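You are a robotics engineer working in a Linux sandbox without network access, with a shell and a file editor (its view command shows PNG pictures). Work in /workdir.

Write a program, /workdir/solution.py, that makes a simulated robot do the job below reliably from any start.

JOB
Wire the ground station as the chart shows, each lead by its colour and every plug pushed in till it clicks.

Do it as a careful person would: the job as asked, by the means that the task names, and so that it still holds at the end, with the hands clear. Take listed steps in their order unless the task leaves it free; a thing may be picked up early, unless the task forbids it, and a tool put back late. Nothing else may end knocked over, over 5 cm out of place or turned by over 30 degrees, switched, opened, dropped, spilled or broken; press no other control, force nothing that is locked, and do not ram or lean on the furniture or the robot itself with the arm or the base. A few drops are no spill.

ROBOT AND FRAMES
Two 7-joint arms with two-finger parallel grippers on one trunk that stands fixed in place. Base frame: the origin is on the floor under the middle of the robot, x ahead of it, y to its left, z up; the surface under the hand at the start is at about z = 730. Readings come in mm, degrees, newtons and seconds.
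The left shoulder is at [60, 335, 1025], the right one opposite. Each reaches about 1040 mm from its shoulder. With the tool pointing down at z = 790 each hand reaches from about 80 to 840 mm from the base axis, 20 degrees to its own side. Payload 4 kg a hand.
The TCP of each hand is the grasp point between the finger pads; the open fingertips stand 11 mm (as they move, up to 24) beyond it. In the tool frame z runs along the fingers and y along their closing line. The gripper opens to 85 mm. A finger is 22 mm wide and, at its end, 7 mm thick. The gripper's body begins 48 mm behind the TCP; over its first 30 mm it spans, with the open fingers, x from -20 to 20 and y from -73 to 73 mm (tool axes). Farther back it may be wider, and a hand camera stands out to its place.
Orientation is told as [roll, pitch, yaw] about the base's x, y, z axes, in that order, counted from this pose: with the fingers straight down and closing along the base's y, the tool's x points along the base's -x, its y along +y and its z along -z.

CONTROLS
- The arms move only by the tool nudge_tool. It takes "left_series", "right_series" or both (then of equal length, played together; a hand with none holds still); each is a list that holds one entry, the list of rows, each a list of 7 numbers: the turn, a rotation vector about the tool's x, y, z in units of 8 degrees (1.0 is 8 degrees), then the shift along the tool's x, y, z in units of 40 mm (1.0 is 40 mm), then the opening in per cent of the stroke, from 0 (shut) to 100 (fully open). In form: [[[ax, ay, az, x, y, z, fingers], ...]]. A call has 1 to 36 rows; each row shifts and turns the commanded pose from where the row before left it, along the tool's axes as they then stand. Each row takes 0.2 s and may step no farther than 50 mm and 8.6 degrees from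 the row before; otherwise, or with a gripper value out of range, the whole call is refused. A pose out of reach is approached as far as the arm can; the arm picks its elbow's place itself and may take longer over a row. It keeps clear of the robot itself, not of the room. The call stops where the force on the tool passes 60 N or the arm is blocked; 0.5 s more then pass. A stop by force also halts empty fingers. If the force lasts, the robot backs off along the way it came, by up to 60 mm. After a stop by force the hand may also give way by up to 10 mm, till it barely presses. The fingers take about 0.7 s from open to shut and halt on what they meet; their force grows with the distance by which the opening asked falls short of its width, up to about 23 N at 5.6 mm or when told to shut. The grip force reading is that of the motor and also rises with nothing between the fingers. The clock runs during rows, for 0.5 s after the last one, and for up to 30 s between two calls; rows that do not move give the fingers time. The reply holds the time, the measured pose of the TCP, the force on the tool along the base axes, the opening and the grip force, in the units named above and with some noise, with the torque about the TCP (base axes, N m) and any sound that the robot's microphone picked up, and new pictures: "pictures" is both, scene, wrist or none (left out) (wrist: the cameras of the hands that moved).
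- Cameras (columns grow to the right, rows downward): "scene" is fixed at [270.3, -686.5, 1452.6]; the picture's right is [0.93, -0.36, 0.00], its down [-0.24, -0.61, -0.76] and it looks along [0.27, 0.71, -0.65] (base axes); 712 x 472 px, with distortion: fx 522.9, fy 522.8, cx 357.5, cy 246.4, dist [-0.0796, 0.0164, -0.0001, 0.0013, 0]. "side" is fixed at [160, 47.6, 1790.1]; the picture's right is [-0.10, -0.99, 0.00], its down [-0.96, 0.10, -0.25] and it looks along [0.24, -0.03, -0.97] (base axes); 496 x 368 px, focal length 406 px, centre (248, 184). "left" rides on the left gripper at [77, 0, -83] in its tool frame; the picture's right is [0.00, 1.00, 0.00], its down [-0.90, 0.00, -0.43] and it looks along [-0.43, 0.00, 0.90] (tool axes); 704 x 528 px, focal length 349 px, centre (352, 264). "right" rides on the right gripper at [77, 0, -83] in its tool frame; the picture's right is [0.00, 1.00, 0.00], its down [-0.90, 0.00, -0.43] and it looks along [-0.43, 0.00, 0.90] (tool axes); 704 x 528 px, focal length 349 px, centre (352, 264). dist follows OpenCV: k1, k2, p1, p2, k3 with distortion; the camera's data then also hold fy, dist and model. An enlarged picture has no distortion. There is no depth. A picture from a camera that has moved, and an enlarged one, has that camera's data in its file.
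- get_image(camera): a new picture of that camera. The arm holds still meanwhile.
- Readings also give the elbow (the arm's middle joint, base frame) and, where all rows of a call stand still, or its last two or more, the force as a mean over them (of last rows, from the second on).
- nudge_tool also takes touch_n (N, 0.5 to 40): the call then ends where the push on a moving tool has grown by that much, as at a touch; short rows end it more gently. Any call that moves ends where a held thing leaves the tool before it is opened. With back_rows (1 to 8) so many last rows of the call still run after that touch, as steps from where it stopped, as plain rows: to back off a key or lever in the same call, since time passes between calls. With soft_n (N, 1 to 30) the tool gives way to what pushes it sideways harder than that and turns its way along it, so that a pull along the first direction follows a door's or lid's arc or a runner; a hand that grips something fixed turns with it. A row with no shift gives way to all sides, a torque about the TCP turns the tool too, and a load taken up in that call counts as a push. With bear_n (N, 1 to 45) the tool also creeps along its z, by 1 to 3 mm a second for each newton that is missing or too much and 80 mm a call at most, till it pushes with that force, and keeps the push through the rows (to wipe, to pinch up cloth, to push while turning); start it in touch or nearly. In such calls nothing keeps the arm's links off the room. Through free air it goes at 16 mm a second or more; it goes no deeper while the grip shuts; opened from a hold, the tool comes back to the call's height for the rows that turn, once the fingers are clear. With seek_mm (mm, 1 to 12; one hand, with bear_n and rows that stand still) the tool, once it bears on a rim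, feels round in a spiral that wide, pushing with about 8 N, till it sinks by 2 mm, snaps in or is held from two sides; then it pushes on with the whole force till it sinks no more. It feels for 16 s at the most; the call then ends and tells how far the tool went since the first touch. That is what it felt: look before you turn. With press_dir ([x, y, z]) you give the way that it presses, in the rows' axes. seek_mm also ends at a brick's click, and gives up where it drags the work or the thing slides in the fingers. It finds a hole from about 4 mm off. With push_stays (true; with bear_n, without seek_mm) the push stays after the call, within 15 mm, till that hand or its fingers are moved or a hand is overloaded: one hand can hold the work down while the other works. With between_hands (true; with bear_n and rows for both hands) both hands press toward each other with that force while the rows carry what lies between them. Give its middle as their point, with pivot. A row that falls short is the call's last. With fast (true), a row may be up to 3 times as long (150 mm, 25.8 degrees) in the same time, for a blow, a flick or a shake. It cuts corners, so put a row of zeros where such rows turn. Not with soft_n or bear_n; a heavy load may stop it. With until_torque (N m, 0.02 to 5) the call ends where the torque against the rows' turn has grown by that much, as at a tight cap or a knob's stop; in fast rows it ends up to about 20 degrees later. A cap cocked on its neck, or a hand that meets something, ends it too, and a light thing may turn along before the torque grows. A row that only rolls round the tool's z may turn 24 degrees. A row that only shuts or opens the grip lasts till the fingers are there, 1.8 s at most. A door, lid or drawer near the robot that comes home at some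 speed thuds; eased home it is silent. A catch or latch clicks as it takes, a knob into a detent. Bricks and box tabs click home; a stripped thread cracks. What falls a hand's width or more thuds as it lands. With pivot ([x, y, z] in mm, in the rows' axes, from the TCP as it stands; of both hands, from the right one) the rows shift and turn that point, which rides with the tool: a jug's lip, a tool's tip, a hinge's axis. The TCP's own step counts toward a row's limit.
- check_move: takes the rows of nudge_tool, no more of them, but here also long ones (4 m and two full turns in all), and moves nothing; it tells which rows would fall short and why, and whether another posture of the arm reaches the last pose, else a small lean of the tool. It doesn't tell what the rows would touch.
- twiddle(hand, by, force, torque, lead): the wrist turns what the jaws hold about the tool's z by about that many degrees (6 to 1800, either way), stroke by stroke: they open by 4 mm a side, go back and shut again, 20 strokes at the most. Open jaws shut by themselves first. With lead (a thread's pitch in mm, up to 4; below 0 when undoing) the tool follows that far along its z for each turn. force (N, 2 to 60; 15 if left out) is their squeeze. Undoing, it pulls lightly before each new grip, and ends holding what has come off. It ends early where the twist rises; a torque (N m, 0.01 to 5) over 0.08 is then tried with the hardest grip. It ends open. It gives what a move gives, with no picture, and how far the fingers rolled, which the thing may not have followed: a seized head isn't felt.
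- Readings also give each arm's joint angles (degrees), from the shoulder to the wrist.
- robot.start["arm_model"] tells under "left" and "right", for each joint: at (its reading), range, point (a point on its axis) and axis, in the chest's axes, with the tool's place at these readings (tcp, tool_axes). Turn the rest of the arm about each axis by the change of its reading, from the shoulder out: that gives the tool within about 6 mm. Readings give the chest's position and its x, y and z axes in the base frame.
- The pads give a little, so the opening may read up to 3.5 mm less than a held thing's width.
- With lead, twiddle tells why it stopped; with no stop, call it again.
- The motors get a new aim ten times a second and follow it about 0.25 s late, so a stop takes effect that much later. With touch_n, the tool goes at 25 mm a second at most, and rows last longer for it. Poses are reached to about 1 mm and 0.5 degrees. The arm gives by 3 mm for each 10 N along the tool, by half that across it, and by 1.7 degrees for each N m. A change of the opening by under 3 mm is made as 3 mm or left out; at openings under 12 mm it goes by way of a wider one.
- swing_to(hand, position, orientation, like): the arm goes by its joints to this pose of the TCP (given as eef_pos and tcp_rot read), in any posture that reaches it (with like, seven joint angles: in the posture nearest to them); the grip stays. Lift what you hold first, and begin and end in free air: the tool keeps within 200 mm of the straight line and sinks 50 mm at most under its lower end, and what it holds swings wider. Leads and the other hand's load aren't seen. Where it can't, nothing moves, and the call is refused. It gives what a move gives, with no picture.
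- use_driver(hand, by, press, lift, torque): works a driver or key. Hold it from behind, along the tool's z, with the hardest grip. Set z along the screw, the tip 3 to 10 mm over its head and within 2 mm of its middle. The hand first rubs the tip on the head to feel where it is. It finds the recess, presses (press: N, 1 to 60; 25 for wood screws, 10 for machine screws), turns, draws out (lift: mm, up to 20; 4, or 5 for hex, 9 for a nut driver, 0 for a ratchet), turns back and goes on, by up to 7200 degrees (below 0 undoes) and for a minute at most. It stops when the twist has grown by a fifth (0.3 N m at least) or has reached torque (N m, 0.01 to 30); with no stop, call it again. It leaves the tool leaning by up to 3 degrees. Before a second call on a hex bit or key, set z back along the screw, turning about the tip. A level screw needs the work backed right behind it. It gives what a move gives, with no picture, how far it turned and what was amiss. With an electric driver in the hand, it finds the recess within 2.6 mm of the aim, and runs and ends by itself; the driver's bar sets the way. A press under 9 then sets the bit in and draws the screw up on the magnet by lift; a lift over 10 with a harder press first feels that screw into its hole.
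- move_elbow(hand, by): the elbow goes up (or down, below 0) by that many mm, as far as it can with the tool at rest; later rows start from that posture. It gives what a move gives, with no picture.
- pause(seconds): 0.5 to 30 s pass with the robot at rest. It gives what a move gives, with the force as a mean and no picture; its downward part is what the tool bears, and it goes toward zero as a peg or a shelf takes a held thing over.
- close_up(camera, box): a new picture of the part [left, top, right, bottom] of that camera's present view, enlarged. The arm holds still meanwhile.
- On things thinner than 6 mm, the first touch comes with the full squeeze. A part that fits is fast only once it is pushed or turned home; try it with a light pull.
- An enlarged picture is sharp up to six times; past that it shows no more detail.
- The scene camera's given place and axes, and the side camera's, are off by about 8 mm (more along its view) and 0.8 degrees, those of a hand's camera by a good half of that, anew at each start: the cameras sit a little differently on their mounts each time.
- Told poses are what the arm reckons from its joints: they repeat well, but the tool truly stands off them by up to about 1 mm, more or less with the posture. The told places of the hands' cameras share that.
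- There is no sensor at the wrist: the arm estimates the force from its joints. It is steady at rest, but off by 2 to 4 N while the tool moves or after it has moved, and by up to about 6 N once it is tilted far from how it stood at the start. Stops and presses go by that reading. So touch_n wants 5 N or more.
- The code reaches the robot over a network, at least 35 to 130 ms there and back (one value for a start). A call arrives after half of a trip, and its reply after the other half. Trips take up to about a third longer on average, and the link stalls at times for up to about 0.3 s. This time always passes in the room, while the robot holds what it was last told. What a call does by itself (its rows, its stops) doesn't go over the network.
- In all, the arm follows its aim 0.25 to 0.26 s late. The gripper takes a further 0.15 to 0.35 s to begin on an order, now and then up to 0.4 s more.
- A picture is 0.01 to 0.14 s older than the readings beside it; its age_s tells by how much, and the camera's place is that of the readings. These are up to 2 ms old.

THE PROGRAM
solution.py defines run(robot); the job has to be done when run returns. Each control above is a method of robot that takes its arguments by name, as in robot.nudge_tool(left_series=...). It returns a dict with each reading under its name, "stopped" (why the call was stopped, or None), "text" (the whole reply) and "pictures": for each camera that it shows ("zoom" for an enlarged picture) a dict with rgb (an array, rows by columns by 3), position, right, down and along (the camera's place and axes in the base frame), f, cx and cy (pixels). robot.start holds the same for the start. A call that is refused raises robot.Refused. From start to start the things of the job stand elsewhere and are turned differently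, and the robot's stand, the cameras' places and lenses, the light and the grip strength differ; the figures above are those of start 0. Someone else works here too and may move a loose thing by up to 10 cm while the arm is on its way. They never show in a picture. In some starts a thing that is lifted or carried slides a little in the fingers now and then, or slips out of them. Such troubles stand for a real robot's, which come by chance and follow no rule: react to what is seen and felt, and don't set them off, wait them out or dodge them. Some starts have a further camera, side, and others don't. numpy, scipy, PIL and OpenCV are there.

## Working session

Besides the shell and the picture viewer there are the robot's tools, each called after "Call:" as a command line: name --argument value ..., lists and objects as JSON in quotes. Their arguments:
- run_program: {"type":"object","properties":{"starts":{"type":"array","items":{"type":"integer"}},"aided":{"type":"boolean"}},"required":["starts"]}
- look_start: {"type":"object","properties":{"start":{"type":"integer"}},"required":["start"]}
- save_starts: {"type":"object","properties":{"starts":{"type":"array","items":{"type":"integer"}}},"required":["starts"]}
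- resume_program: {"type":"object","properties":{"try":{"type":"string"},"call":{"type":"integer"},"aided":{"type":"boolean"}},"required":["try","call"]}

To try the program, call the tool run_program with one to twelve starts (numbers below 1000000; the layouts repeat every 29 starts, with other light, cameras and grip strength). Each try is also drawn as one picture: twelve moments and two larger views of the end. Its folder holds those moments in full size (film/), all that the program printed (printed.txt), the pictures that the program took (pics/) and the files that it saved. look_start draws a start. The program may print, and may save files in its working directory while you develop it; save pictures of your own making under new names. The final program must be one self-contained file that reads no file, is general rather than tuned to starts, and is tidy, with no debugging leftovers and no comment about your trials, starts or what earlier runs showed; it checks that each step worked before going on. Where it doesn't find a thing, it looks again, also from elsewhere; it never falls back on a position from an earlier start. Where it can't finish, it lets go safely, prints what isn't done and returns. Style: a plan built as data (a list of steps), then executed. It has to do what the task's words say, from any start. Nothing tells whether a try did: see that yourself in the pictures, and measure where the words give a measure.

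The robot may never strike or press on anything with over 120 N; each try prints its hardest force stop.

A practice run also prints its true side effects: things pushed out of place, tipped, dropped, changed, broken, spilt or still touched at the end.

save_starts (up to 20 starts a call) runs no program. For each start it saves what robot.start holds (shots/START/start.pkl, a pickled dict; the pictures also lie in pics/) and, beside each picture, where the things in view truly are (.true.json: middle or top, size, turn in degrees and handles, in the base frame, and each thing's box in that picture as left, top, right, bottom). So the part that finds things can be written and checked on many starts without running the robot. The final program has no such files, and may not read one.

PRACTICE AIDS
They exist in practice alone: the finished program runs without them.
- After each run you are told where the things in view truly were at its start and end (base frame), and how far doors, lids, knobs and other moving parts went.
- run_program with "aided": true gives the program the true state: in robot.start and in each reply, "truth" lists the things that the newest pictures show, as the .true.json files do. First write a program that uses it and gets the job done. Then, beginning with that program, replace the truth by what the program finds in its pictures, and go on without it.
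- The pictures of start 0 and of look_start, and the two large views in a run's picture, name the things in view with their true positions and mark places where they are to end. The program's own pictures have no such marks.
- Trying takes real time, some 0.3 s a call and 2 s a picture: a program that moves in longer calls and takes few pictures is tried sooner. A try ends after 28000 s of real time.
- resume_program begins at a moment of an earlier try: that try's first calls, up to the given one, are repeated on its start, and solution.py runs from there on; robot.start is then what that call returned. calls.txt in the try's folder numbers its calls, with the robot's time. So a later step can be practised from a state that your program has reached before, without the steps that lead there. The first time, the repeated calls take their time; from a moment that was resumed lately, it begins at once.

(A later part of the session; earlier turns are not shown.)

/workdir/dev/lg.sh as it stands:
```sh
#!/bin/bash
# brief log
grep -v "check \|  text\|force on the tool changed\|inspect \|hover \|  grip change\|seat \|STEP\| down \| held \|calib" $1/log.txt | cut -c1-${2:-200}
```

```bash
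cd /workdir && cat src/d_plan.py
```

```text
# ---------------------------------------------------------------- what lies on the table

End = namedtuple("End", "colour socket plug cord covers")

# A place for the fingers: so far behind the front of a plug's body, aside from its middle and lifted over
# cords that lie beside it. The retreat is how far the plug must be drawn back from under a cord at its front.
Place = namedtuple("Place", "penalty back aside opening lift retreat", defaults=(0.0, 0.0))

CROWDED = 45.0           # a place for the fingers with this penalty has something in their way
CORD = 4.0               # a cord's thickness


def is_long(colour):
    """Whether a lead has so much slack that it hardly binds the others."""
    return LEADS[colour].cord > 500


def flat(plug, level=0.0):
    return pose((*plug[:2, 3], level), yaw=heading(plug))


def finger_prints(plug, width, back, aside, opening, thickness):
    """The points of the table that the fingers come down on and sweep while they shut."""
    xs = BODY - back + np.arange(-13, 12.1, 1.5)
    points = [lattice(xs, side * np.arange(width / 2 + 3, opening / 2 + side * aside + thickness, 1.0), [0])
              for side in (1, -1)]
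    return apply(flat(plug), np.concatenate([part.reshape(-1, 3) for part in points]))


def finger_places(plug, lead, sight):
    """Ways to set the fingers down round a plug, the clearest first."""
    ground = Ground([sight], plug[:2, 3] - 50, np.minimum(plug[:2, 3] + 50, (-1, np.inf)), 0.7)
    local = apply(inv(flat(plug, 6)), ground.points)
    x, y = local[..., 0], abs(local[..., 1])
    own = box_distance(local, (-TAIL - 8, -2.5, -9), (BODY + lead.pin, 2.5, 9)) < 2.5
    own |= box_distance(local, (-BODY, -lead.width / 2, -9), (BODY, lead.width / 2, 9)) < 2.5
    own = ndimage.binary_dilation(own, iterations=3) & (ground.maps[lead.colour] > 0.2) | own
    taken = ndimage.binary_opening((np.max([ground.maps[colour] for colour in LEADS], 0) > 0.5) & ~own, iterations=2)
    bodies = ground.distance_from(ground.distance_from(~taken) > 4) < 4.5
    from_cords, from_bodies = ground.distance_from(taken), ground.distance_from(bodies)
    on_top = ndimage.binary_opening((other_leads(ground.maps, lead.colour) > 0.6) & (ground.maps[lead.colour] < 0.4))
    on_top &= (abs(x) < BODY - 1) & (y < lead.width / 2 - 1)
    crossing = x[(x > 0) & (x < BODY + lead.pin + 4) & (y < lead.width / 2 + 1) & (taken | on_top)]
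    retreat = BODY + lead.pin + 10 - np.percentile(crossing, 10) if len(crossing) > 12 else 0.0
    places = []
    for back, (aside, play) in itertools.product((18, 21, 15, 24, 12), ((0, 13), (0, 8), (2.5, 12), (-2.5, 12))):
        opening = lead.width + play
        to_cords = ground.read(from_cords, finger_prints(plug, lead.width, back, aside, opening, 7.5))
        to_bodies = ground.read(from_bodies, finger_prints(plug, lead.width, back, aside, opening, 14))
        penalty = abs(back - 18) * 0.6 + 13 - play + abs(aside) + CROWDED * (on_top & (abs(x - BODY + back) < 13)).any()
        for lift, gaps in ((0.0, np.append(to_cords, to_bodies)), (CORD, to_bodies)):
            crowding = 3 * max(3 - gaps.min(), 0) + (gaps < 0.2).sum() + CROWDED * (gaps.min() < 0.2)
            places.append(Place(penalty + crowding + 6 * lift, back, aside, opening, lift, retreat))
    return sorted(places)


class Survey:
    """The loose ends of the leads and the room between them, from pictures taken from above."""

    def __init__(self, sights, wired):
        self.sights, self.wired = sights, wired
        self.ground = ground = Ground(sights, (-400, -950), (-1, 340), 1.25)
        self.leads = {colour: ndimage.binary_opening(ground.maps[colour] > 0.5) for colour in LEADS}
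        bare = ndimage.binary_dilation(np.any(list(self.leads.values()), 0), iterations=2) | (ground.maps["table"] > 0.5)
        self.inland = ground.distance_from(ndimage.binary_opening(~bare, iterations=5))
        self.ends = [end for colour in CHART for end in self.loose_ends(colour)]

    def sight_of(self, plug):
        """The sight that shows a plug and its cord most steeply."""
        point = apply(plug, (-TAIL, 0, 0))
        return min(self.sights, key=lambda sight: norm(sight.view.eye - point) + 1e3 * (
            sight.view.sample(sight.usable, point[None, None]).item() < 0.5 and plug[2, 3] < SOCKET_Z))

    def room(self, colour, long_too=True):
        """The distance of each place from the other leads."""
        masks = [mask for other, mask in self.leads.items() if other != colour and (long_too or not is_long(other))]
        return self.ground.distance_from(np.any(masks, 0))

    def loose_ends(self, colour):
        """A lead's ends that are in no socket yet. One whose plug is hidden is traced from the other end."""
        free = [socket for socket in CHART[colour] if socket not in self.wired]
        if not free:
            return []
        plugs = [plug for score, plug in self.ground.plugs(colour, len(free)) if score > 0.72]
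        anchors = plugs + [plug_before(socket_point(socket), 0) for socket in CHART[colour] if socket in self.wired]
        found = [(plug, self.sight_of(plug), trace_cord(self.sight_of(plug), colour, plug)) for plug in plugs]
        if anchors and len(plugs) < len(free):
            found.append((None, self.sight_of(anchors[0]), trace_cord(self.sight_of(anchors[0]), colour, anchors[0])[::-1]))
        found.sort(key=lambda item: -item[2][0, 1])
        return [End(colour, socket, plug, cord, covers(sight, colour, cord))
                for socket, (plug, sight, cord) in zip(free, found)]

    def is_loose(self, colour):
        return any(socket not in self.wired for socket in CHART[colour])

    def is_half_wired(self, colour):
        return sum(socket in self.wired for socket in CHART[colour]) == 1

    @staticmethod
    def pinned_by(end):
        """The leads that would be lifted or looped if this end's plug were taken up."""
        return [other for other, distance in end.covers.items()
                if distance < (45 if is_long(other) else 150 if is_long(end.colour) else np.inf)]

    def is_trapped(self, end):
        """Whether this end has to be drawn out from under another lead before its plug can be taken up."""
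        return any(end.covers[other] < 45 or not self.is_loose(other) for other in self.pinned_by(end))

    def awkwardness(self, end):
        """What speaks against wiring this end next."""
        if end.plug is None:
            return 250.0
        place = finger_places(end.plug, LEADS[end.colour], self.sight_of(end.plug))[0]
        left, right = (SOCKETS[socket].y for socket in CHART[end.colour])
        zones = [(left, left), (right, right)] if is_long(end.colour) else [(right, left)]
        shaded = sum(low - 25 < other.cord[3, 1] < high + 25 and other.cord[3, 0] > -150
                     for other in self.ends if other.colour != end.colour for low, high in zones)
        outward = (SOCKETS[end.socket].y - end.plug[1, 3]) * (1 if end.socket == CHART[end.colour][0] else -1)
        return (sum(200 - 0.1 * end.covers[other] if self.is_loose(other) else 100 for other in self.pinned_by(end))
                + 20 * sum(map(self.is_loose, end.covers))
                + (60 if place.penalty > CROWDED else 25 if place.lift else 0)
                + 9 * shaded + 5 * is_long(end.colour)
                + (-8 if self.is_half_wired(end.colour) else -np.tanh(outward / 50)))

    def resting_places(self, end, plug, uses):
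        """Free places of the table where a plug would lie handy for its socket, as (cost, pose), the best first.

        The uses count how often each place has been tried.
        """
        room = np.minimum(self.room(end.colour), self.inland)
        outline = lattice(np.arange(-30, 25, 4), np.arange(-24, 25, 4), [0]).reshape(-1, 3)
        spans = [[SOCKETS[socket].y for socket in CHART[other]] for other in CHART
                 if other != end.colour and not is_long(other)]
        spots = []
        outward = 30 if end.socket == CHART[end.colour][0] else -30
        for x, y, yaw in itertools.product((-36, -48, -62, -80, -105), range(-120, 121, 15), (0, outward)):
            spot = pose((x, SOCKETS[end.socket].y + y, LEADS[end.colour].height / 2), yaw=yaw)
            gaps = self.ground.read(room, apply(spot, outline))
            moved = norm(spot[:2, 3] - plug[:2, 3])
            shaded = any(right - 25 < spot[1, 3] < left + 25 for left, right in spans)
            if (moved > 10 or abs(wrapped(heading(plug) - yaw)) > 25) and not self.is_taut(end, TAIL, spot[:3, 3]):
                spots.append((0.05 * (moved + abs(y) + abs(x + 70) + abs(yaw)) + max(8 - gaps.min(), 0)
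                              + 0.5 * (gaps < 1).sum() + 8 * shaded + 4 * uses[tuple(spot[:2, 3])], spot))
        return sorted(spots, key=lambda item: item[0])

    def is_taut(self, end, distance, points):
        """Whether the point so far along a lead would pull at its wired other end if brought to these places."""
        tails = [socket_point(socket) - (BODY + TAIL, 0, 0) for socket in CHART[end.colour] if socket in self.wired]
        free = 0.92 * (LEADS[end.colour].cord + BODY + TAIL - distance) - 18
        return np.any([norm(points - tail, axis=-1) > free for tail in tails], 0)

    def pulls(self, end):
        """Ways to draw a plug into the open by its cord, as (cost, place to pinch, shift), the best first.

        A cord is neither limp nor rigid, so a pull is judged by what it would do to both kinds.
        """
        read, chain = self.ground.read, end.cord[:85:4] * (1, 1, 0)
        room, from_short = self.room(end.colour), self.room(end.colour, long_too=False)
        whole = not is_long(end.colour) and not self.is_half_wired(end.colour)
        other_socket = next(socket for socket in CHART[end.colour] if socket != end.socket)
        shifts = np.array([apply(pose(yaw=yaw), (length, 0, 0))
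                           for yaw in range(0, 360, 20) for length in (45, 75, 110, 150)])
        margins = np.minimum(read(self.inland, chain) - 3, 25)

        def plug_cost(middle, front, socket):
            yaw = abs(np.degrees(np.arctan2((front - middle)[:, 1], (front - middle)[:, 0])))
            return (1.5 * np.maximum(32 - read(room, middle), 0) + 2 * np.maximum(35 - read(self.inland, middle), 0)
                    + np.maximum(front[:, 0] + 45, 0) + 0.15 * np.maximum(yaw - 45, 0)
                    + 0.06 * norm(middle[:, :2] - (-85, SOCKETS[socket].y), axis=1))

        def outcome_cost(chains, index):
            moving = chains if whole else chains[:, :index + 3]
            points = np.concatenate([moving[:, 1:] * part + moving[:, :-1] * (1 - part) for part in (0, 0.33, 0.67)], 1)
            return (plug_cost(chains[:, 1], chains[:, 0], end.socket)
                    + (0.6 * plug_cost(chains[:, -2], chains[:, -1], other_socket) if whole else 0)
                    + 4 * np.maximum(16 - read(from_short, points).min(1), 0)
                    + 4 * np.maximum(margins[:moving.shape[1]] - read(self.inland, moving), 0).max(1))

        options = []
        for index in range(3, min(len(chain) - (3 if whole else 6), 14)):
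            along = chain[index - 1] - chain[index + 1]
            site = pose(chain[index], yaw=np.degrees(np.arctan2(along[1], along[0])))
            gaps = read(np.minimum(room, self.inland), finger_prints(site, CORD, BODY, 0, 22, 9))
            limp, rigid = dragged(chain, index, shifts), chain + shifts[:, None]
            swept = chain[index] + shifts[:, None] * np.linspace(0.2, 1, 14)[:, None]
            costs = (3 * max(5 - gaps.min(), 0) + 2 * (gaps < 0.5).sum() + 1.5 * index + 0.03 * norm(shifts, axis=1)
                     + (outcome_cost(limp, index) + outcome_cost(rigid, index)) / 2
                     + 2 * np.maximum(20 - read(from_short, swept).min(1), 0)
                     + 0.4 * np.maximum(15 - read(room, swept).min(1), 0))
            usable = ((norm(limp[:, 1] - chain[1], axis=1) > 25) & (read(self.inland, swept).min(1) > margins[index] - 5)
                      & ~self.is_taut(end, 4 * LINK * index, swept[:, -1]))
            options += [(costs[k], site, shifts[k]) for k in np.argsort(costs + 1e4 * ~usable)[:4] if usable[k]]
        return sorted(options, key=lambda option: option[0])


# ---------------------------------------------------------------- planning a move

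HOVER = 45.0             # how far above its hold the hand takes its last look at a plug
CARRY_Z = 62.0           # a plug at this height passes over those that are plugged in
STAND_OFF = 14.0         # from the pin's tip to the unit while the plug is measured in the fingers
WIRING_LEANS = (25, 16, 30, 35, 28, 6, 40)       # the fingers' lean on a plug that is pushed in, the handiest first

Hold = namedtuple("Hold", "tool opening penalty retreat")
Move = namedtuple("Move", "arm hold way target cost")


def hold_pose(plug, place, lean, flipped):
    """The tool pose whose fingertips just clear the table and straddle a plug at a place."""
    angle = np.radians(lean)
    height = 1.0 + place.lift + FINGER * np.cos(angle) + FINGER_HALF * abs(np.sin(angle))
    return (flat(plug) @ pose((BODY - place.back, place.aside, 0), yaw=180 * flipped)
            @ hand_pose((-(height - 6.5) * np.tan(angle), 0, height), lean=lean))


def approaches(tool):
    """Ways from the travel height down to a low pose: upright, or along the fingers."""
    hover = backed(tool, HOVER)
    far = backed(tool, (TRAVEL_Z - tool[2, 3]) / -tool[2, 2])
    return [[raised(hover, TRAVEL_Z), hover, tool], [far, hover, tool]]


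def carry_way(tool, grip, retreat, target):
    """The way of a tool that draws its plug back, lifts it, carries it over and lowers it to a pose."""
    start = tool @ grip @ pose((-retreat, 0, 1))
    return [part @ inv(grip) for part in (start, raised(start, CARRY_Z), raised(target, CARRY_Z), target)]


def stand_off(socket, lead, grip):
    """Where a held plug is measured: before its socket, and so low that the camera sees the two apart."""
    ray = np.array([BODY, 0, lead.height / 2]) - apply(inv(grip), CAMERA)
    drop = 16 + lead.height / 2 + (lead.pin + STAND_OFF) * ray[2] / ray[0]
    return shifted(plug_before(socket_point(socket), lead.pin + STAND_OFF), (0, 0, -np.clip(drop, 4, 19)))


def upright(grip):
    """The turn of a plug between flat fingers: only its pitch about their closing line is free."""
    axis = grip[:3, 0] * (1, 0, 1) / np.hypot(grip[0, 0], grip[2, 0])
    across = np.array([0.0, np.sign(grip[1, 1]), 0.0])
    turn = np.eye(4)
    turn[:3, :3] = np.stack([axis, across, np.cross(axis, across)], 1)
    return turn


class Planner:
    """Finds moves that the arms can reach and at which the grippers clear the units and the wired plugs."""

    def __init__(self, cell, wired):
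        self.cell, self.wired = cell, wired

    def wired_boxes(self, but=None):
        return [(socket_point(name) - (BODY + TAIL + 10, LEADS[colour].width / 2, 12),
                 socket_point(name) + (0, LEADS[colour].width / 2, 7))
                for name, colour in self.wired.items() if name != but]

    def is_clear(self, way, opening, but=None):
        return clearance(way, opening, UNITS + self.wired_boxes(but)) > 3

    def holds(self, plug, places, leans, flips):
        """The holds on a plug at which the gripper touches nothing else, with the ways down to them."""
        for place, lean, flipped in itertools.product(places, leans, flips):
            tool = hold_pose(plug, place, lean, flipped)
            ways = [way for way in approaches(tool) if self.is_clear(way, place.opening)]
            if ways:
                turned = max(abs(heading(tool @ DOWN)) - 60, 0)
                yield Hold(tool, place.opening, place.penalty + 2 * leans.index(lean) + turned / 15, place.retreat), ways

    def moves(self, hold, ways, onward, target=None, cost=0.0):
        """The arms that can take a hold and then follow a way, the cost growing as their reach gets tight."""
        for arm, way in itertools.product(self.cell.arms, ways):
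            margin = arm.reach_margin(way + onward)
            if margin > 0:
                across = -arm.sign * np.mean([apply(self.cell.frame, tool[:3, 3])[1] for tool in (way[-1], onward[-1])])
                strain = max(28 - margin, 0) / 5 + max(5 - margin, 0)
                yield Move(arm, hold, way + onward, target, cost + hold.penalty + strain + max(across, -50) / 40)

    def wiring_moves(self, plug, lead, socket, places):
        """Moves that take a plug from where it lies into its socket."""
        home = plug_before(socket_point(socket), 0)
        for hold, ways in self.holds(plug, [place for place in places if not place.lift][:8], WIRING_LEANS, [False]):
            grip = inv(hold.tool) @ flat(plug, lead.height / 2)
            grip[1, 3] = 0
            onward = carry_way(hold.tool, grip, hold.retreat, stand_off(socket, lead, grip))
            onward += [part @ inv(grip) for part in (shifted(home, (-lead.pin - 3, 0, 0)), home)]
            if self.is_clear(onward, lead.width + 4):
                tightness = 2 * max(7 - clearance(onward[-1:], lead.width, UNITS), 0)
                yield from self.moves(hold, ways, onward + [backed(onward[-1], HOVER)], cost=tightness)

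    def laying_moves(self, holds, plug, lead, spot, cost):
        """Moves that take a plug by one of the holds and lay it down at a spot."""
        for hold, ways in holds:
            onward = carry_way(hold.tool, inv(hold.tool) @ flat(plug, lead.height / 2), hold.retreat, spot)
            onward.append(backed(onward[-1], HOVER))
            if self.is_clear(onward, hold.opening):
                yield from self.moves(hold, ways, onward, spot, cost)

    def shifting_moves(self, plug, lead, socket, places, spots):
        """Moves that only bring a plug to a spot from which it can go straight into its socket, with a little to spare."""
        holds = list(self.holds(plug, places, (0, 10, -10, 22, -22), [False, True]))
        free = [Place(0, 18, 0, lead.width + 13)]

        def candidates():
            for cost, spot in spots if holds else ():
                wiring = list(self.wiring_moves(shifted(spot, (-8, 0, 0)), lead, socket, free))
                laying = wiring and list(self.laying_moves(holds, plug, lead, spot, cost))
                if laying:
                    yield wiring, laying

        handy = (laying for wiring, laying in itertools.islice(candidates(), 14) if self.first_feasible(wiring, 2))
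        return sum(itertools.islice(handy, 3), [])

    def pulling_moves(self, pulls):
        """Moves that pinch a cord and draw it along the table."""
        for cost, site, shift in pulls:
            for hold, ways in self.holds(site, [Place(0, BODY, 0, 22)], [0, 8, -8], [False, True]):
                onward = [hold.tool, shifted(hold.tool, shift), backed(shifted(hold.tool, shift), HOVER)]
                if self.is_clear(onward, hold.opening):
                    yield from self.moves(hold, ways, onward, shift, cost)

    def pushing_moves(self, socket, gap):
        """Moves that take hold of a plug which stands so far out of its socket."""
        opening, plug = LEADS[self.wired[socket]].width + 13, plug_before(socket_point(socket), gap)
        for rank, lean in enumerate(WIRING_LEANS):
            tool = shifted(hold_pose(plug, Place(0, 23, 0, opening), lean, False), (0, 0, SOCKET_Z - 10))
            onward = [shifted(tool, (gap + 3, 0, 0))]
            ways = [way for way in approaches(tool) if self.is_clear(way + onward, opening, but=socket)]
            yield from self.moves(Hold(tool, opening, 2 * rank, 0), ways, onward)

    def first_feasible(self, moves, checks=6):
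        """The cheapest of the moves that the robot's own check lets through; so many kinds are checked for an arm."""
        moves = sorted(moves, key=lambda move: move.cost)
        for arm in dict.fromkeys(move.arm for move in moves):
            self.cell.make_room(arm)
            arm.unwind()
            kinds = {}
            for move in moves:
                if move.arm is arm:
                    kinds.setdefault((*np.round(move.hold.tool[:3, :3].ravel(), 1), round(move.way[0][0, 3] / 30)), move)
            for move in list(kinds.values())[:checks]:
                if arm.can_follow(move.way):
                    note("move", arm.side, "lean", np.degrees(np.arcsin(move.hold.tool[2, 0])), "yaw", heading(move.hold.tool @ DOWN),
                         "cost", move.cost, "open", move.hold.opening, move.target if np.ndim(move.target) < 2 else move.target[:3, 3])
                    return move
        return None
```

```bash
cd /workdir && cat src/e_job.py src/z_debug.py
```

```text
# ---------------------------------------------------------------- the job

HOME = 3.0               # a plug whose body stands no farther off its unit is home
MOST_EFFORTS = 14        # after so many tries a socket is given up


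class Job:
    def __init__(self, robot):
        self.cell = Cell(robot)
        self.wired = {}                  # socket -> colour of the plug that is in it
        self.home = {}                   # socket whose plug has clicked -> the gap that was seen just after
        self.checked = set()             # sockets that were found in order since a lead was last touched
        self.planner = Planner(self.cell, self.wired)
        self.efforts = Counter()         # per socket, the tries at wiring it so far
        self.pulls = Counter()           # per lead, how often it was drawn by its cord
        self.spots = Counter()           # per place of the table, how often a plug was laid down there
        self.prepared = None             # the socket for which a plug has just been laid ready

    # ------------------------------------------------------------ finding the station

    def find_station(self):
        cell, candidates = self.cell, []
        for arm in cell.arms:
            arm.opening = STROKE
        for x, y, yaw, lean in ((420, 170, 0, 30), (420, 300, -10, 25), (380, 150, 0, 15), (480, 170, 0, 38)):
            cell.fly({arm: hand_pose((x, y * arm.sign, 235), yaw * arm.sign, lean) for arm in cell.arms}, strict=False)
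            for arm in cell.arms:
                candidates += socket_candidates(arm.look())
            row, count = match_row(candidates)
            if count >= 6:
                cell.frame = cell.frame @ row
                return
        raise Trouble("the row of sockets was not found")

    def calibrate_cameras(self):
        cell, views = self.cell, []
        stations = ((-90, 160, 0, 30), (-70, 320, -28, 22), (-110, 170, 0, 0), (-70, 150, 30, 22), (-120, 230, 0, 15))
        for x, y, yaw, lean in stations:
            cell.fly({arm: hand_pose((x, ROW_MIDDLE + y * arm.sign, TRAVEL_Z), yaw * arm.sign, lean)
                      for arm in cell.arms}, strict=False)
            views += [arm.look() for arm in cell.arms]
        for reach in (18, 3):
            cell.frame, cell.mounts, counts = calibrate(views, cell.frame, cell.mounts, reach)
        note("frame", cell.frame[:3, 3], heading(cell.frame))
        if min(counts.values()) < 8:
            raise Trouble("the cameras saw too few sockets to be calibrated")

    # ------------------------------------------------------------ looking at the leads

    def sight(self, arm, point=None, span=None):
        """A view with its colour maps and the pixels that neither fingers nor wired plugs cover."""
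        view = arm.look(point, span)
        usable = np.zeros(view.rgb.shape[:2], np.float32)
        usable[:max(int(view.project(apply(arm.pose, (FINGER_HALF, 0, 12)))[1]) - 4, 0)] = 1
        return Sight(view, self.cell.colours(view, learn=point is None), usable)

    def survey(self):
        """Look over the table; from further places too while a plug is missing."""
        cell, sights = self.cell, []
        for arm in cell.arms:
            arm.opening = STROKE
            arm.unwind()
        for stations in (((-85, 115), (-85, -115)), ((-170, 0), (-120, 260), (-120, -260))):
            for x, y in stations:
                cell.fly({arm: hand_pose((x, ROW_MIDDLE + y + 230 * arm.sign, 260), lean=-10) for arm in cell.arms},
                         strict=False)
                sights += [self.sight(arm) for arm in cell.arms]
            for view, _, usable in sights:
                for low, high in self.planner.wired_boxes():
                    corners = lattice(*zip(np.add(low, (8, -2, 3)), np.add(high, (0, 2, 2)))).reshape(-1, 3)
                    cv2.fillConvexPoly(usable, hull_of(view.project(corners)).astype(np.int32), 0.0)
            survey = Survey(sights, self.wired)
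            note_survey(survey)
            if sum(end.plug is not None for end in survey.ends) + len(self.wired) == len(SOCKETS):
                break
        return survey

    def look_down(self, point, eye, lean, span):
        """An enlarged sight of a point from the nearer hand, its camera above the given place."""
        cell = self.cell
        arm = max(cell.arms, key=lambda arm: arm.sign * apply(cell.frame, point)[1])
        tool = hand_pose((0, 0, TRAVEL_Z + 10), lean=lean)
        arm.opening = STROKE
        cell.fly({arm: shifted(tool, np.append(eye - apply(tool, CAMERA)[:2], 0)),
                  cell.other(arm): cell.other(arm).parking})
        return self.sight(arm, point, span)

    def inspect(self, colour, guess):
        """Look straight down on a loose plug. Returns its pose and the sight of it."""
        point = guess[:3, 3]
        sight = self.look_down(point, (min(point[0], -40), point[1]), -10, 170)
        score, plug = Ground([sight], point[:2] - 45, np.minimum(point[:2] + 45, (-1, np.inf)), 0.5).plugs(colour, 1)[0]
        plug, share = fit_plug([sight], LEADS[colour], plug, np.array([5, 5, 1, 2, 2, 10.0]), (3, 1.5, 1))
        note_plug("inspect", self, colour, plug, score, share)
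        if score < 0.65 or share < 0.4:
            raise Trouble(f"the {colour} plug is not where it was seen")
        return plug, sight

    def gap_at(self, socket):
        """How far the plug in a socket stands out, or None if none is seen there from two places."""
        point = socket_point(socket) - (2 * BODY, 0, 0)
        for x, y in ((-150, 0), (-190, 25)):
            gap = seat_gap(self.look_down(point, (x, point[1] + y), 0, 110), self.wired[socket], socket)
            note_seat(self, socket, gap)
            if gap is not None:
                return gap
        return None

    # ------------------------------------------------------------ handling a lead

    @contextmanager
    def handling(self, move):
        """Bring the hand over its hold; whatever then happens, it ends empty at the travel height."""
        arm = move.arm
        self.checked.clear()
        try:
            arm.opening = move.hold.opening
            arm.travel(arm.route(move.way[0]))
            arm.travel(move.way[1:2], step=30, rest=1)
            yield arm
        except Exception:
            self.lay_down(arm)
            raise
        finally:
            self.withdraw(arm)

    def withdraw(self, arm):
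        """Let go and rise to the travel height."""
        arm.let_go()
        if arm.pose[2, 3] < TRAVEL_Z - 5:
            ways = [way[::-1] for way in approaches(arm.pose)]
            way = max(ways, key=lambda way: min(clearance(way[1:], arm.opening, UNITS), arm.reach_margin(way) + 5, 8))
            arm.move(way[1:], step=25)

    def lay_down(self, arm):
        """Lower what is still in the fingers to the table, well clear of the units."""
        width = arm.read("gripper_width")
        if arm.opening == 0 and width > 2:
            skin = apply(arm.pose, gripper_points(width))
            tips = apply(arm.pose, (0, 0, FINGER))
            clear = shifted(arm.pose, (min(-65 - tips[0], 0), 0, 0))
            way = [clear, shifted(clear, (0, 0, min(1.5 - skin[:, 2].min(), 0)))]
            arm.move(way if arm.reach_margin(way) > 0 else [shifted(way[1], (-clear[0, 3] + arm.pose[0, 3], 0, 0))],
                     step=8, touch_n=7)

    @staticmethod
    def holds(arm, colour):
        """Whether the fingers stand as far apart as a plug is thick; a flat one may be held across its corners."""
        return LEADS[colour].height - 2 < arm.read("gripper_width") < 1.16 * LEADS[colour].width

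    def check_hold(self, arm, colour):
        if not self.holds(arm, colour):
            raise Trouble(f"the fingers do not hold the {colour} plug")

    def pick(self, move, colour, plug, sight):
        """Take a plug after a second look from close by. Returns its pose in the tool frame."""
        arm, lead = move.arm, LEADS[colour]
        close = self.sight(arm, plug[:3, 3], 90)
        seen, _ = fit_plug([sight, close], lead, plug, np.array([4, 4, 3, 6, 6, 4.0]), (4, 2, 1.2))
        seen, share = fit_plug([close], lead, seen, np.array([2, 2, 0.5, 2, 1, 1.5]), (2, 1))
        note_plug("hover", self, colour, seen, 0, share)
        if share < 0.35:
            raise Trouble(f"the {colour} plug is not where it was seen")
        tool = flat(seen) @ inv(flat(plug)) @ move.hold.tool @ pose((0, -arm.squint, 0))
        if not arm.move([backed(tool, 16), tool], step=8, touch_n=7):
            if apply(arm.pose, gripper_points(0))[:, 2].min() > CORD + 2:
                raise Trouble(f"the fingers met something above the {colour} plug")
            arm.move([shifted(arm.pose, (0, 0, 0.8))])
        arm.set_fingers(0)
        note("down", arm.pose[:3, 3] - tool[:3, 3], arm.read("gripper_width"), arm.read("grasp_force"))
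        self.check_hold(arm, colour)
        grip = inv(arm.pose) @ seen
        return pose((grip[0, 3], arm.squint, grip[2, 3])) @ upright(grip)

    def carry(self, move, colour, grip, target):
        arm = move.arm
        arm.travel(carry_way(arm.pose, grip, move.hold.retreat, target), step=20, rest=1, touch_n=12)
        self.check_hold(arm, colour)

    def measure(self, arm, colour, socket, grip):
        """The plug's pose in the tool frame and its socket's place, both from one picture."""
        lead = LEADS[colour]
        sight = self.sight(arm, apply(arm.pose @ grip, (BODY, 0, 6)), 80)
        plug, share = fit_plug([sight], lead, arm.pose @ grip, np.array([2.5, 2, 1.5, 1.5, 4, 0.7]), (4, 2, 1, 0.6))
        point = trace_rim(sight.view, SOCKETS[socket].shape, socket_point(socket), 3.0)
        note_plug("held", self, colour, plug, 0, share)
        note("  grip change", (inv(grip) @ inv(arm.pose) @ plug)[:3, 3], turn_between(arm.pose @ grip, plug),
             "socket", None if point is None else point - socket_point(socket))
        if share < 0.35:
            raise Trouble(f"the {colour} plug has slipped in the fingers")
        grip = inv(arm.pose) @ plug
        arm.squint = float(np.clip(grip[1, 3], -3, 3))
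        grip = pose(apply(grip, (BODY + lead.pin, 0, 0))) @ upright(grip) @ pose((-BODY - lead.pin, 0, 0))
        return grip, socket_point(socket) if point is None else point

    def insert(self, arm, colour, socket, grip):
        """Bring the held plug's pin into the socket and push; tells whether it clicked."""
        cell, lead = self.cell, LEADS[colour]
        if abs(arm.read("gripper_width") - lead.width) > 0.8:
            raise Trouble(f"the {colour} plug is rolled in the fingers")
        for y, z in ((0, 0), (0, 1.4), (0, -1.4), (1.4, 0), (-1.4, 0)):
            grip, point = self.measure(arm, colour, socket, grip)
            ready, home = (plug_before(point + (0, y, z), gap) @ inv(grip) for gap in (lead.pin + 4, -1))
            if clearance([home], lead.width, UNITS) < 0:
                raise Trouble(f"the {colour} plug sits badly in the fingers")
            arm.travel([ready], step=8, rest=1)
            arm.settle(ready)
            self.check_hold(arm, colour)
            idle, clicks = arm.force, cell.clicks
            arm.move([home], step=2, touch_n=7)
            note("touch", -(arm.pose - home)[:3, 3] - (1, 0, 0), arm.force - idle)
            entered = False
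            for force in (20, 24, 28):
                if cell.clicks == clicks:
                    arm.press(force)
                    gap = point[0] - apply(arm.pose @ grip, (BODY, 0, 0))[0]
                    note("press", force, -(arm.pose - home)[:3, 3] - (1, 0, 0), arm.force - idle)
                    entered = entered or gap < lead.pin - 2.5
                    if not entered or gap < 1:
                        break
            arm.ease(idle)
            if entered or cell.clicks > clicks:
                self.check_hold(arm, colour)
                return cell.clicks > clicks
            arm.travel([ready, stand_off(socket, lead, grip) @ inv(grip)], step=5, rest=1)
            self.check_hold(arm, colour)
        raise Trouble(f"the {colour} plug did not enter {socket}")

    def pull_clear(self, survey, end):
        """Pinch a lead's cord and draw its plug along the table into the open."""
        self.pulls[end.colour] += 1
        pulls = survey.pulls(end)
        move = (self.planner.first_feasible(self.planner.pulling_moves(pulls[:8]))
                or self.planner.first_feasible(self.planner.pulling_moves(pulls[8:])))
        if move is None:
            raise Trouble(f"no way to reach the {end.colour} plug was found")
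        note_pull(survey, end, move)
        with self.handling(move) as arm:
            tool = move.hold.tool
            arm.move([backed(tool, 10)], step=10, touch_n=7)
            arm.move([shifted(tool, (0, 0, -4))], step=2.5, touch_n=6)
            note("pinch at", arm.pose[:3, 3] - tool[:3, 3])
            if arm.pose[2, 3] > tool[2, 3] + 4:
                raise Trouble(f"the fingers met something above the {end.colour} cord")
            arm.move([shifted(arm.pose, (0, 0, 1))])
            arm.set_fingers(0)
            start = shifted(arm.pose, (0, 0, 4))
            arm.move([start])
            note("pinched", arm.read("gripper_width"))
            arm.move([shifted(start, move.target)], step=8, touch_n=10)
            note("pulled", arm.read("gripper_width"), arm.pose[:3, 3] - start[:3, 3])

    def push_home(self, socket, gap):
        """Take hold of a plug that stands in its socket and push it in; tells whether it clicked."""
        move = self.planner.first_feasible(self.planner.pushing_moves(socket, gap))
        clicks = self.cell.clicks
        if move is not None:
            with self.handling(move) as arm:
                if arm.move([move.hold.tool], step=8, rest=1, touch_n=7):
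                    arm.settle(move.hold.tool)
                    arm.set_fingers(0)
                    idle = arm.force
                    note("regrip", arm.read("gripper_width"))
                    if self.holds(arm, self.wired[socket]):
                        arm.move([shifted(arm.pose, PUSH * (gap + 16))], step=2.5, rest=2, touch_n=32)
                        note("push", arm.pose[:3, 3] - move.hold.tool[:3, 3], arm.force - idle, arm.read("gripper_width"))
                        arm.ease(idle)
        return self.cell.clicks > clicks

    # ------------------------------------------------------------ steps

    def open_sockets(self):
        """The sockets that have no plug yet and are not given up."""
        return [socket for socket in SOCKETS if socket not in self.wired and self.efforts[socket] < MOST_EFFORTS]

    def wire_next_plug(self):
        """Wire the end that is handiest now. One that cannot be taken as it lies is first laid better."""
        while self.open_sockets():
            survey = self.survey()
            ends = [end for end in survey.ends if end.socket in self.open_sockets()]
            if not ends:
                self.efforts.update(2 * self.open_sockets())
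                raise Trouble("no loose plug was found")
            end = min(ends, key=lambda end: survey.awkwardness(end) + 12 * self.efforts[end.socket]
                      - 20 * (end.socket == self.prepared))
            self.prepared = None
            note("ends", [(e.colour[0], e.socket[-6:], round(survey.awkwardness(e)), {k[0]: round(v) for k, v in e.covers.items()}) for e in ends], "->", end.socket)
            self.efforts[end.socket] += 1
            if self.try_end(survey, end):
                self.confirm_plug(end.socket)
                return

    def try_end(self, survey, end):
        """One move toward wiring an end; tells whether its plug is now in the socket."""
        planner, colour, socket, lead = self.planner, end.colour, end.socket, LEADS[end.colour]
        may_pull = self.pulls[colour] < 3 or self.efforts[socket] % 3 == 0
        move = None
        if end.plug is not None and not (may_pull and survey.is_trapped(end)):
            plug, sight = self.inspect(colour, end.plug)
            places = finger_places(plug, lead, sight)
            note("places", [tuple(np.round(place, 1).tolist()) for place in places[:2]])
            places = [place for place in places if place.penalty < (CROWDED if may_pull else places[0].penalty + 30)]
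            move = planner.first_feasible(planner.wiring_moves(plug, lead, socket, places))
            if move is None and places:
                spots = survey.resting_places(end, plug, self.spots)
                move = planner.first_feasible(planner.shifting_moves(plug, lead, socket, places[:3], spots))
        if move is None:
            self.pull_clear(survey, end)
            return False
        with self.handling(move) as arm:
            grip = self.pick(move, colour, plug, sight)
            if move.target is not None:
                self.carry(move, colour, grip, shifted(move.target, (0, 0, 2)))
                self.spots[tuple(move.target[:2, 3])] += 1
                self.prepared = socket
                return False
            self.carry(move, colour, grip, stand_off(socket, lead, grip))
            if self.insert(arm, colour, socket, grip):
                self.home[socket] = None
            self.wired[socket] = colour
            note("WIRED", socket, socket in self.home)
        return True

    def confirm_plug(self, socket):
        """See that a plug stands where it stood when it had clicked, and push it home if it does not."""
        for pushes in range(4):
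            gap = self.gap_at(socket)
            clicked, seated = socket in self.home, self.home.pop(socket, None)
            if gap is None:
                raise Trouble(f"the {self.wired.pop(socket)} plug is not in {socket}")
            if clicked and gap < HOME and (seated is None or abs(gap - seated) < 0.7):
                self.home[socket] = gap if seated is None else seated
                self.checked.add(socket)
                return
            if pushes < 3 and (self.push_home(socket, gap) or gap < HOME):
                self.home[socket] = None
        raise Trouble(f"the plug at {socket} did not click")

    def check_socket(self, socket):
        """The last check of a socket; a plug that has come out, or never got in, is wired now."""
        while socket in self.open_sockets():
            self.wire_next_plug()
        if socket in self.wired and socket not in self.checked:
            self.confirm_plug(socket)

    def park(self):
        self.cell.fly({arm: arm.parking for arm in self.cell.arms})


Step = namedtuple("Step", "action arguments tries vital")


def build_plan():
    plan = [Step(Job.find_station, (), 2, True), Step(Job.calibrate_cameras, (), 2, True)]
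    plan += [Step(Job.wire_next_plug, (), 6, False) for _ in SOCKETS]
    plan += [Step(Job.check_socket, (socket,), 4, False) for socket in 2 * list(SOCKETS)]
    return plan


def execute(job, step):
    """Try a step till it works; tells whether it did."""
    for _ in range(step.tries):
        try:
            note("STEP", step.action.__name__, *step.arguments)
            step.action(job, *step.arguments)
            return True
        except Exception as trouble:
            note_exception(trouble)
            print(f"{step.action.__name__}: {trouble}")
    return False


def run(robot):
    job = Job(robot)
    for step in build_plan():
        if not execute(job, step) and step.vital:
            break
    execute(job, Step(Job.park, (), 2, False))
    missing = [socket for socket in SOCKETS if socket not in job.home]
    print("Not done, no plug is home at: " + ", ".join(missing) if missing else "All leads are wired.")


# ================= development only =================
import pickle, time, traceback
np.set_printoptions(precision=1, suppress=True, linewidth=200)
DBG = dict(surveys=[], log=[], calls=0, pics=0, n=0, truth={}, fits=[], clock=0.0)
def _fmt(v):
    if isinstance(v, (float, np.floating)): return f"{v:.2f}"
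    if isinstance(v, tuple): return "(" + " ".join(_fmt(x) for x in v) + ")"
    return str(v)
def note(*a):
    DBG['log'].append(f"[{DBG['calls']:3d} {DBG['clock']:5.0f}] " + " ".join(_fmt(v) for v in a))
def note_reply(cell, r):
    DBG['clock'] = r['clock']
    if r['stopped'] or r.get('heard'): note("  reply", (r['stopped'] or '')[:110], r.get('heard', ''))
    extra = [l for l in r['text'].split('\n') if not l.startswith(('left_','right_','chest','clock','left j','right j','stopped','heard'))]
    if extra: note("  text", str(extra)[:240])
def _save(tag, im):
    DBG['n'] += 1
    cv2.imwrite(f"d{DBG['n']:03d}_{DBG['calls']:03d}_{tag}.jpg", im[..., ::-1], [1, 88])
def note_fit(sights, lead, guess, plug, edges, shares):
    view = sights[-1].view; _, scale, points, normals, found, good = edges[-1]
    im = np.ascontiguousarray(view.rgb.copy())
    for u in view.project(apply(plug, points)): cv2.circle(im, tuple(np.round(u).astype(int).tolist()), 1, (0, 255, 255), -1)
    for u, g in zip(found, good):
        if g: cv2.circle(im, tuple(np.round(u).astype(int).tolist()), 1, (255, 0, 255), -1)
    DBG['fit_im'] = im[::-1, ::-1]
    DBG['fits'].append(dict(calls=DBG['calls'], lead=tuple(lead), guess=guess, plug=plug, shares=shares,
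        views=[dict(pose=v.pose, focal=v.focal, centre=v.centre, side=v.side, rgb=cv2.imencode('.jpg', v.rgb, [1, 96])[1]) for v, _, _ in sights]))
def note_plug(tag, job, colour, plug, score, share):
    w = job.cell.frame @ plug @ pose(((LEADS[colour].pin - 10) / 2, 0, 0))
    T = [t for t in DBG['truth'].get('things', []) if t['name'] == colour + ' plug']
    err = ''
    if T:
        t = min(T, key=lambda t: norm(np.array(t['centre']) - w[:3, 3]))
        err = f"err {w[:3,3]-t['centre']} {wrapped(heading(w)-t['yaw']-90):.0f} tilt {t.get('tilt')}"
    note(tag, colour, plug[:3, 3], Rotation.from_matrix(plug[:3, :3]).as_euler('xyz', degrees=True), "score", float(score), "share", float(share), err)
    if 'fit_im' in DBG: _save(tag + '_' + colour, DBG['fit_im'])
def _ground_im(g):
    m = g.maps
    im = m['table'][..., None] * np.array([70, 60, 40]) + m['yellow'][..., None] * np.array([255, 255, 0]) + m['red'][..., None] * np.array([255, 0, 0]) + m['blue'][..., None] * np.array([0, 90, 255]) + m['white'][..., None] * 255
    return np.ascontiguousarray(im.clip(0, 255).astype(np.uint8))
def _px(g, p): return tuple(np.round((np.asarray(p)[:2] - g.low) / g.pitch).astype(int).tolist()[::-1])
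def _crop(im): return im[::-1, ::-1][:250, 70:930]
def note_survey(s):
    g = s.ground; im = _ground_im(g)
    for e in s.ends:
        for p in e.cord[::3]: cv2.circle(im, _px(g, p), 0, (0, 160, 0), -1)
        cv2.circle(im, _px(g, e.cord[0]), 3, (0, 255, 0) if e.plug is not None else (255, 0, 255), -1)
    _save('ground', _crop(im))
    DBG['surveys'].append(dict(calls=DBG['calls'], wired=dict(s.wired), views=[dict(pose=v.pose, focal=v.focal, centre=v.centre, side=v.side, rgb=cv2.imencode('.jpg', v.rgb, [1, 96])[1], usable=cv2.imencode('.png', u.astype(np.uint8))[1]) for v, _, u in s.sights]))
def note_pull(s, end, move):
    g = s.ground; im = _ground_im(g); p = apply(move.hold.tool, (0, 0, FINGER))
    cv2.arrowedLine(im, _px(g, p), _px(g, p + move.target), (0, 255, 255), 2)
    _save('ground_pull', _crop(im))
def note_seat(job, socket, gap):
    w = apply(job.cell.frame, socket_point(socket))
    T = [t for t in DBG['truth'].get('things', []) if t['name'].endswith(' plug')]
    note("gap", socket, gap, min(T, key=lambda t: norm(np.array(t['centre']) - w))['centre'] if T else '')
def note_exception(e):
    if not isinstance(e, Trouble): note(traceback.format_exc())
class _Spy:
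    def __init__(s, robot): s._r = robot; s.start = robot.start; s.Refused = robot.Refused
    def __getattr__(s, name):
        f = getattr(s._r, name)
        def call(**kw):
            DBG['calls'] += 1
            if DBG['calls'] > 900: raise SystemExit('too many calls')
            r = f(**kw)
            if 'truth' in r and r.get('pictures'):
                t = r['truth']; DBG['truth'] = t if isinstance(t, dict) else {'things': t}
            return r
        return call
_run = run
def run(robot):
    t = time.process_time()
    try:
        _run(_Spy(robot))
    except SystemExit:
        print('DEV LIMIT')
    except Exception:
        note(traceback.format_exc()); raise
    finally:
        note("cpu", time.process_time() - t)
        open('log.txt', 'w').write("\n".join(DBG['log']) + "\n")
        pickle.dump(DBG['fits'], open('fits.pkl', 'wb')); pickle.dump(DBG['surveys'], open('surveys.pkl', 'wb'))
_print = print
def print(*a):
    note("PRINT", *a); _print(*a)
```

```bash
cd /workdir && dev/lg.sh runs/018_start3 160 | head -120
```

```text
[ 18    23] frame [474.6 249.1 730.4] 0.05
[ 20    31] unwind left [132.2, -52.1, 59.3, 84.0, 49.5, 117.5, 122.7]
[ 21    39] swung left [-21.9, 9.1, -26.2, 82.2, 3.9, 89.7, 175.9] [ 0.1  0.4 -0.5]
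[ 23    44] unwind right [119.9, -30.5, 82.8, 84.3, 30.7, 98.4, 146.8]
[ 24    52] swung right [-53.7, 24.4, -82.5, 81.3, 24.4, 94.7, 154.0] [0.2 0.3 0.4]
[ 30    57] ends [('y', ' AV IN', -1, {}), ('y', 'AV OUT', 0, {}), ('r', 'r 12 V', -1, {}), ('r', ' OUT A', 0, {}), ('b', ' OUT B', 19, {'w': 212}), ('b', 'r 12
[ 32    63] places [(0.0, 18.0, 0.0, 26.0, 0.0, 0.0), (1.8, 15.0, 0.0, 26.0, 0.0, 0.0)]
[ 33    63] move left lean -25.00 yaw -34.77 cost 0.20 open 26 None
[ 44    85] touch [ 5.8 -0.6 -0.5] [ 3.5 -0.4  1.2]
[ 45    87]   reply  snap
[ 45    87] press 20 [-1.2 -0.7 -1.1] [-14.    1.    2.2]
[ 46    88] WIRED recorder AV IN True
[ 50    95] gap recorder AV IN -1.25 [463.0, 190.0, 770.0]
[ 56   100] ends [('y', 'AV OUT', -8, {}), ('r', 'r 12 V', -1, {}), ('r', ' OUT A', 0, {}), ('b', ' OUT B', 19, {'w': 212}), ('b', 'r 12 V', 20, {'w': 107}), ('
[ 58   108] places [(0.0, 18.0, 0.0, 26.0, 0.0, 0.0), (1.8, 15.0, 0.0, 26.0, 0.0, 0.0)]
[ 59   108] move left lean -25.00 yaw -41.98 cost 0.88 open 26 None
[ 70   130] touch [ 7.7  0.3 -0.7] [ 2.4 -1.5  2.4]
[ 71   132] press 20 [ 3.2  0.2 -1.6] [-21.    1.6   3.1]
[ 72   134]   reply  snap
[ 72   134] press 24 [-1.1  0.1 -1.3] [-24.    1.2   2.2]
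[ 73   135] WIRED receiver AV OUT True
[ 77   142] gap receiver AV OUT -1.25 [463.0, 80.0, 770.0]
[ 83   148] ends [('r', 'r 12 V', -1, {}), ('r', ' OUT A', 0, {}), ('b', ' OUT B', 19, {'w': 211}), ('b', 'r 12 V', 20, {'w': 107}), ('w', 'SCREEN', 5, {}), ('w
[ 85   156] places [(0.0, 18.0, 0.0, 26.0, 0.0, 0.0), (1.8, 15.0, 0.0, 26.0, 0.0, 0.0)]
[ 86   156] move right lean -25.00 yaw 28.40 cost -0.20 open 26 None
[ 97   180] touch [ 9.2  0.5 -0.1] [-0.7 -2.6  1.4]
[ 98   181]   reply  snap
[ 98   181] press 20 [-0.1  0.3 -0.8] [-14.8  -6.1   2.9]
[ 99   183] WIRED receiver 12 V True
[103   191] gap receiver 12 V -1.50 [461.0, 20.0, 770.0]
[109   198] ends [('r', ' OUT A', -8, {}), ('b', ' OUT B', 19, {'w': 212}), ('b', 'r 12 V', 20, {'w': 108}), ('w', 'SCREEN', 5, {}), ('w', ' VIDEO', 25, {'b': 3
[111   206] places [(0.0, 18.0, 0.0, 26.0, 0.0, 0.0), (1.8, 15.0, 0.0, 26.0, 0.0, 0.0)]
[112   206] move right lean -25.00 yaw -24.36 cost -1.25 open 26 None
[123   227] touch [ 8.9 -0.  -0.5] [ 0.2 -0.3 -0.1]
[124   228]   reply  snap
[124   228] press 20 [-0.2 -0.  -1. ] [-14.   -1.4   0.7]
[125   230] WIRED battery OUT A True
[129   237] gap battery OUT A -1.25 [461.0, -95.0, 770.0]
[135   242] ends [('b', ' OUT B', 20, {'w': 214}), ('b', 'r 12 V', 20, {'w': 107}), ('w', 'SCREEN', 5, {}), ('w', ' VIDEO', 25, {'b': 323})] -> recorder SCREEN
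[137   247] places [(0.0, 18.0, 0.0, 34.0, 0.0, 0.0), (1.8, 15.0, 0.0, 34.0, 0.0, 0.0)]
[138   247] move left lean -16.00 yaw -2.69 cost 2.20 open 34 None
[149   268] touch [ 6.1  0.2 -1.1] [-3.3  0.2  0.6]
[150   270]   reply  snap
[150   270] press 20 [-1.1 -0.1 -0.8] [-16.7   1.2   1.7]
[151   271] WIRED recorder SCREEN True
[155   277] gap recorder SCREEN -0.75 [460.0, 250.0, 771.0]
[161   283] ends [('b', ' OUT B', 19, {'w': 211}), ('b', 'r 12 V', 20, {'w': 105}), ('w', ' VIDEO', 17, {'b': 322})] -> monitor VIDEO
[163   289] places [(0.0, 18.0, 0.0, 34.0, 0.0, 0.0), (1.8, 15.0, 0.0, 34.0, 0.0, 0.0)]
[177   293] move left lean -40.00 yaw -30.00 cost 24.57 open 34 None
[180   293] move left lean -40.00 yaw -30.00 cost 24.76 open 34 None
[181   293] move left lean -40.00 yaw -30.00 cost 24.57 open 34 None
[182   293] move right lean 0.00 yaw -2.00 cost 1.50 open 34 [ -80. -610.    6.]
[196   323] ends [('b', ' OUT B', 19, {'w': 214}), ('b', 'r 12 V', 20, {'w': 105}), ('w', ' VIDEO', 17, {'b': 323})] -> monitor VIDEO
[198   329] places [(0.0, 18.0, 0.0, 34.0, 0.0, 0.0), (1.8, 15.0, 0.0, 34.0, 0.0, 0.0)]
[209   334] move left lean -40.00 yaw -30.00 cost 24.57 open 34 None
[212   334] move left lean -40.00 yaw -30.00 cost 24.76 open 34 None
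[215   334] move left lean -40.00 yaw -30.00 cost 24.39 open 34 None
[216   334] move right lean 0.00 yaw -1.94 cost 2.21 open 34 [ -80. -625.    6.]
[230   365] ends [('b', ' OUT B', 20, {'w': 218}), ('b', 'r 12 V', 20, {'w': 102}), ('w', ' VIDEO', 17, {'b': 323})] -> battery OUT B
[232   373] places [(0.0, 18.0, 0.0, 26.0, 0.0, 0.0), (1.8, 15.0, 0.0, 26.0, 0.0, 0.0)]
[234   379] move left lean -25.00 yaw 9.85 cost 4.25 open 26 None
[245   406] touch [ 6.6 -0.2 -0.1] [-1.5  0.  -2.1]
[246   408]   reply  snap
[246   408] press 20 [-0.7 -0.1 -0.7] [-14.4   6.3   1.7]
[248   410] WIRED battery OUT B True
[252   419] gap battery OUT B -1.25 [461.0, -155.0, 770.0]
[258   425] ends [('b', 'r 12 V', 12, {'w': 98}), ('w', ' VIDEO', 17, {'b': 307})] -> monitor 12 V
[260   431] places [(0.0, 18.0, 0.0, 26.0, 0.0, 0.0), (1.8, 15.0, 0.0, 26.0, 0.0, 0.0)]
[262   436] move left lean -30.00 yaw -55.18 cost 14.77 open 26 None
[271   459] touch [ 7.6 -0.1 -0.6] [ 0.7  1.1 -0.6]
[272   461]   reply  snap
[272   461] press 20 [-0.2  0.5 -1.2] [-14.7   5.3   0.8]
[274   464] WIRED monitor 12 V True
[278   472] gap monitor 12 V -1.25 [461.0, -290.0, 770.0]
[284   479] ends [('w', ' VIDEO', -3, {'b': 360})] -> monitor VIDEO
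[286   484] places [(0.0, 18.0, 0.0, 34.0, 0.0, 0.0), (1.8, 15.0, 0.0, 34.0, 0.0, 0.0)]
[297   489] move left lean -40.00 yaw -30.00 cost 24.57 open 34 None
[300   489] move left lean -40.00 yaw -30.00 cost 24.76 open 34 None
[301   489] move left lean -40.00 yaw -30.00 cost 24.95 open 34 None
[303   497] move right lean 0.00 yaw -3.16 cost 2.95 open 34 [ -80. -640.    6.]
[317   522] ends [('w', ' VIDEO', -3, {'b': 357})] -> monitor VIDEO
[319   528] places [(0.0, 18.0, 0.0, 34.0, 0.0, 0.0), (1.8, 15.0, 0.0, 34.0, 0.0, 0.0)]
[321   533] move left lean -35.00 yaw -16.19 cost 23.21 open 34 None
[333   560] touch [ 8.8  0.7 -0.4] [-3.2 -1.  -1.9]
[334   561] press 20 [ 8.1  0.9 -0.8] [-22.2   7.3   2. ]
[340   570] touch [ 7.7  0.7 -0.2] [-0.7  1.5  1.8]
[341   571] press 20 [ 4.1  0.8 -0.8] [-21.1  10.9   3.8]
[342   573]   reply  snap
[342   573] press 24 [-0.1  0.8 -0.7] [-24.8  10.7   3.1]
[344   576] WIRED monitor VIDEO True
[348   586] gap monitor VIDEO -0.50 [460.0, -360.0, 771.0]
[350   590] gap recorder SCREEN -0.75 [460.0, 250.0, 770.0]
[352   591] gap recorder AV IN -1.50 [463.0, 190.0, 770.0]
[354   593] gap receiver AV OUT -1.25 [463.0, 80.0, 770.0]
[356   595] gap receiver 12 V -0.50 [461.0, 20.0, 770.0]
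[357   595] move left lean -25.00 yaw 0.00 cost -0.48 open 26 None
[363   605] regrip 13.20
[364   608] push [0.4 0.6 0.7] [-23.9   4.1   3.8] 13.20
[369   616] gap receiver 12 V -1.25 [461.0, 20.0, 770.0]
[371   620] gap battery OUT A -1.00 [461.0, -95.0, 770.0]
[373   622] gap battery OUT B -0.75 [461.0, -155.0, 770.0]
[375   624] gap monitor 12 V -0.75 [461.0, -290.0, 770.0]
[377   625] gap monitor VIDEO -0.25 [460.0, -360.0, 771.0]
[379   628] gap recorder SCREEN -0.75 [460.0, 250.0, 770.0]
[381   630] gap recorder AV IN -1.50 [463.0, 190.0, 770.0]
[383   631] gap receiver AV OUT -1.50 [463.0, 80.0, 770.0]
[384   635] PRINT All leads are wired.
[384   635] cpu 80.35
```

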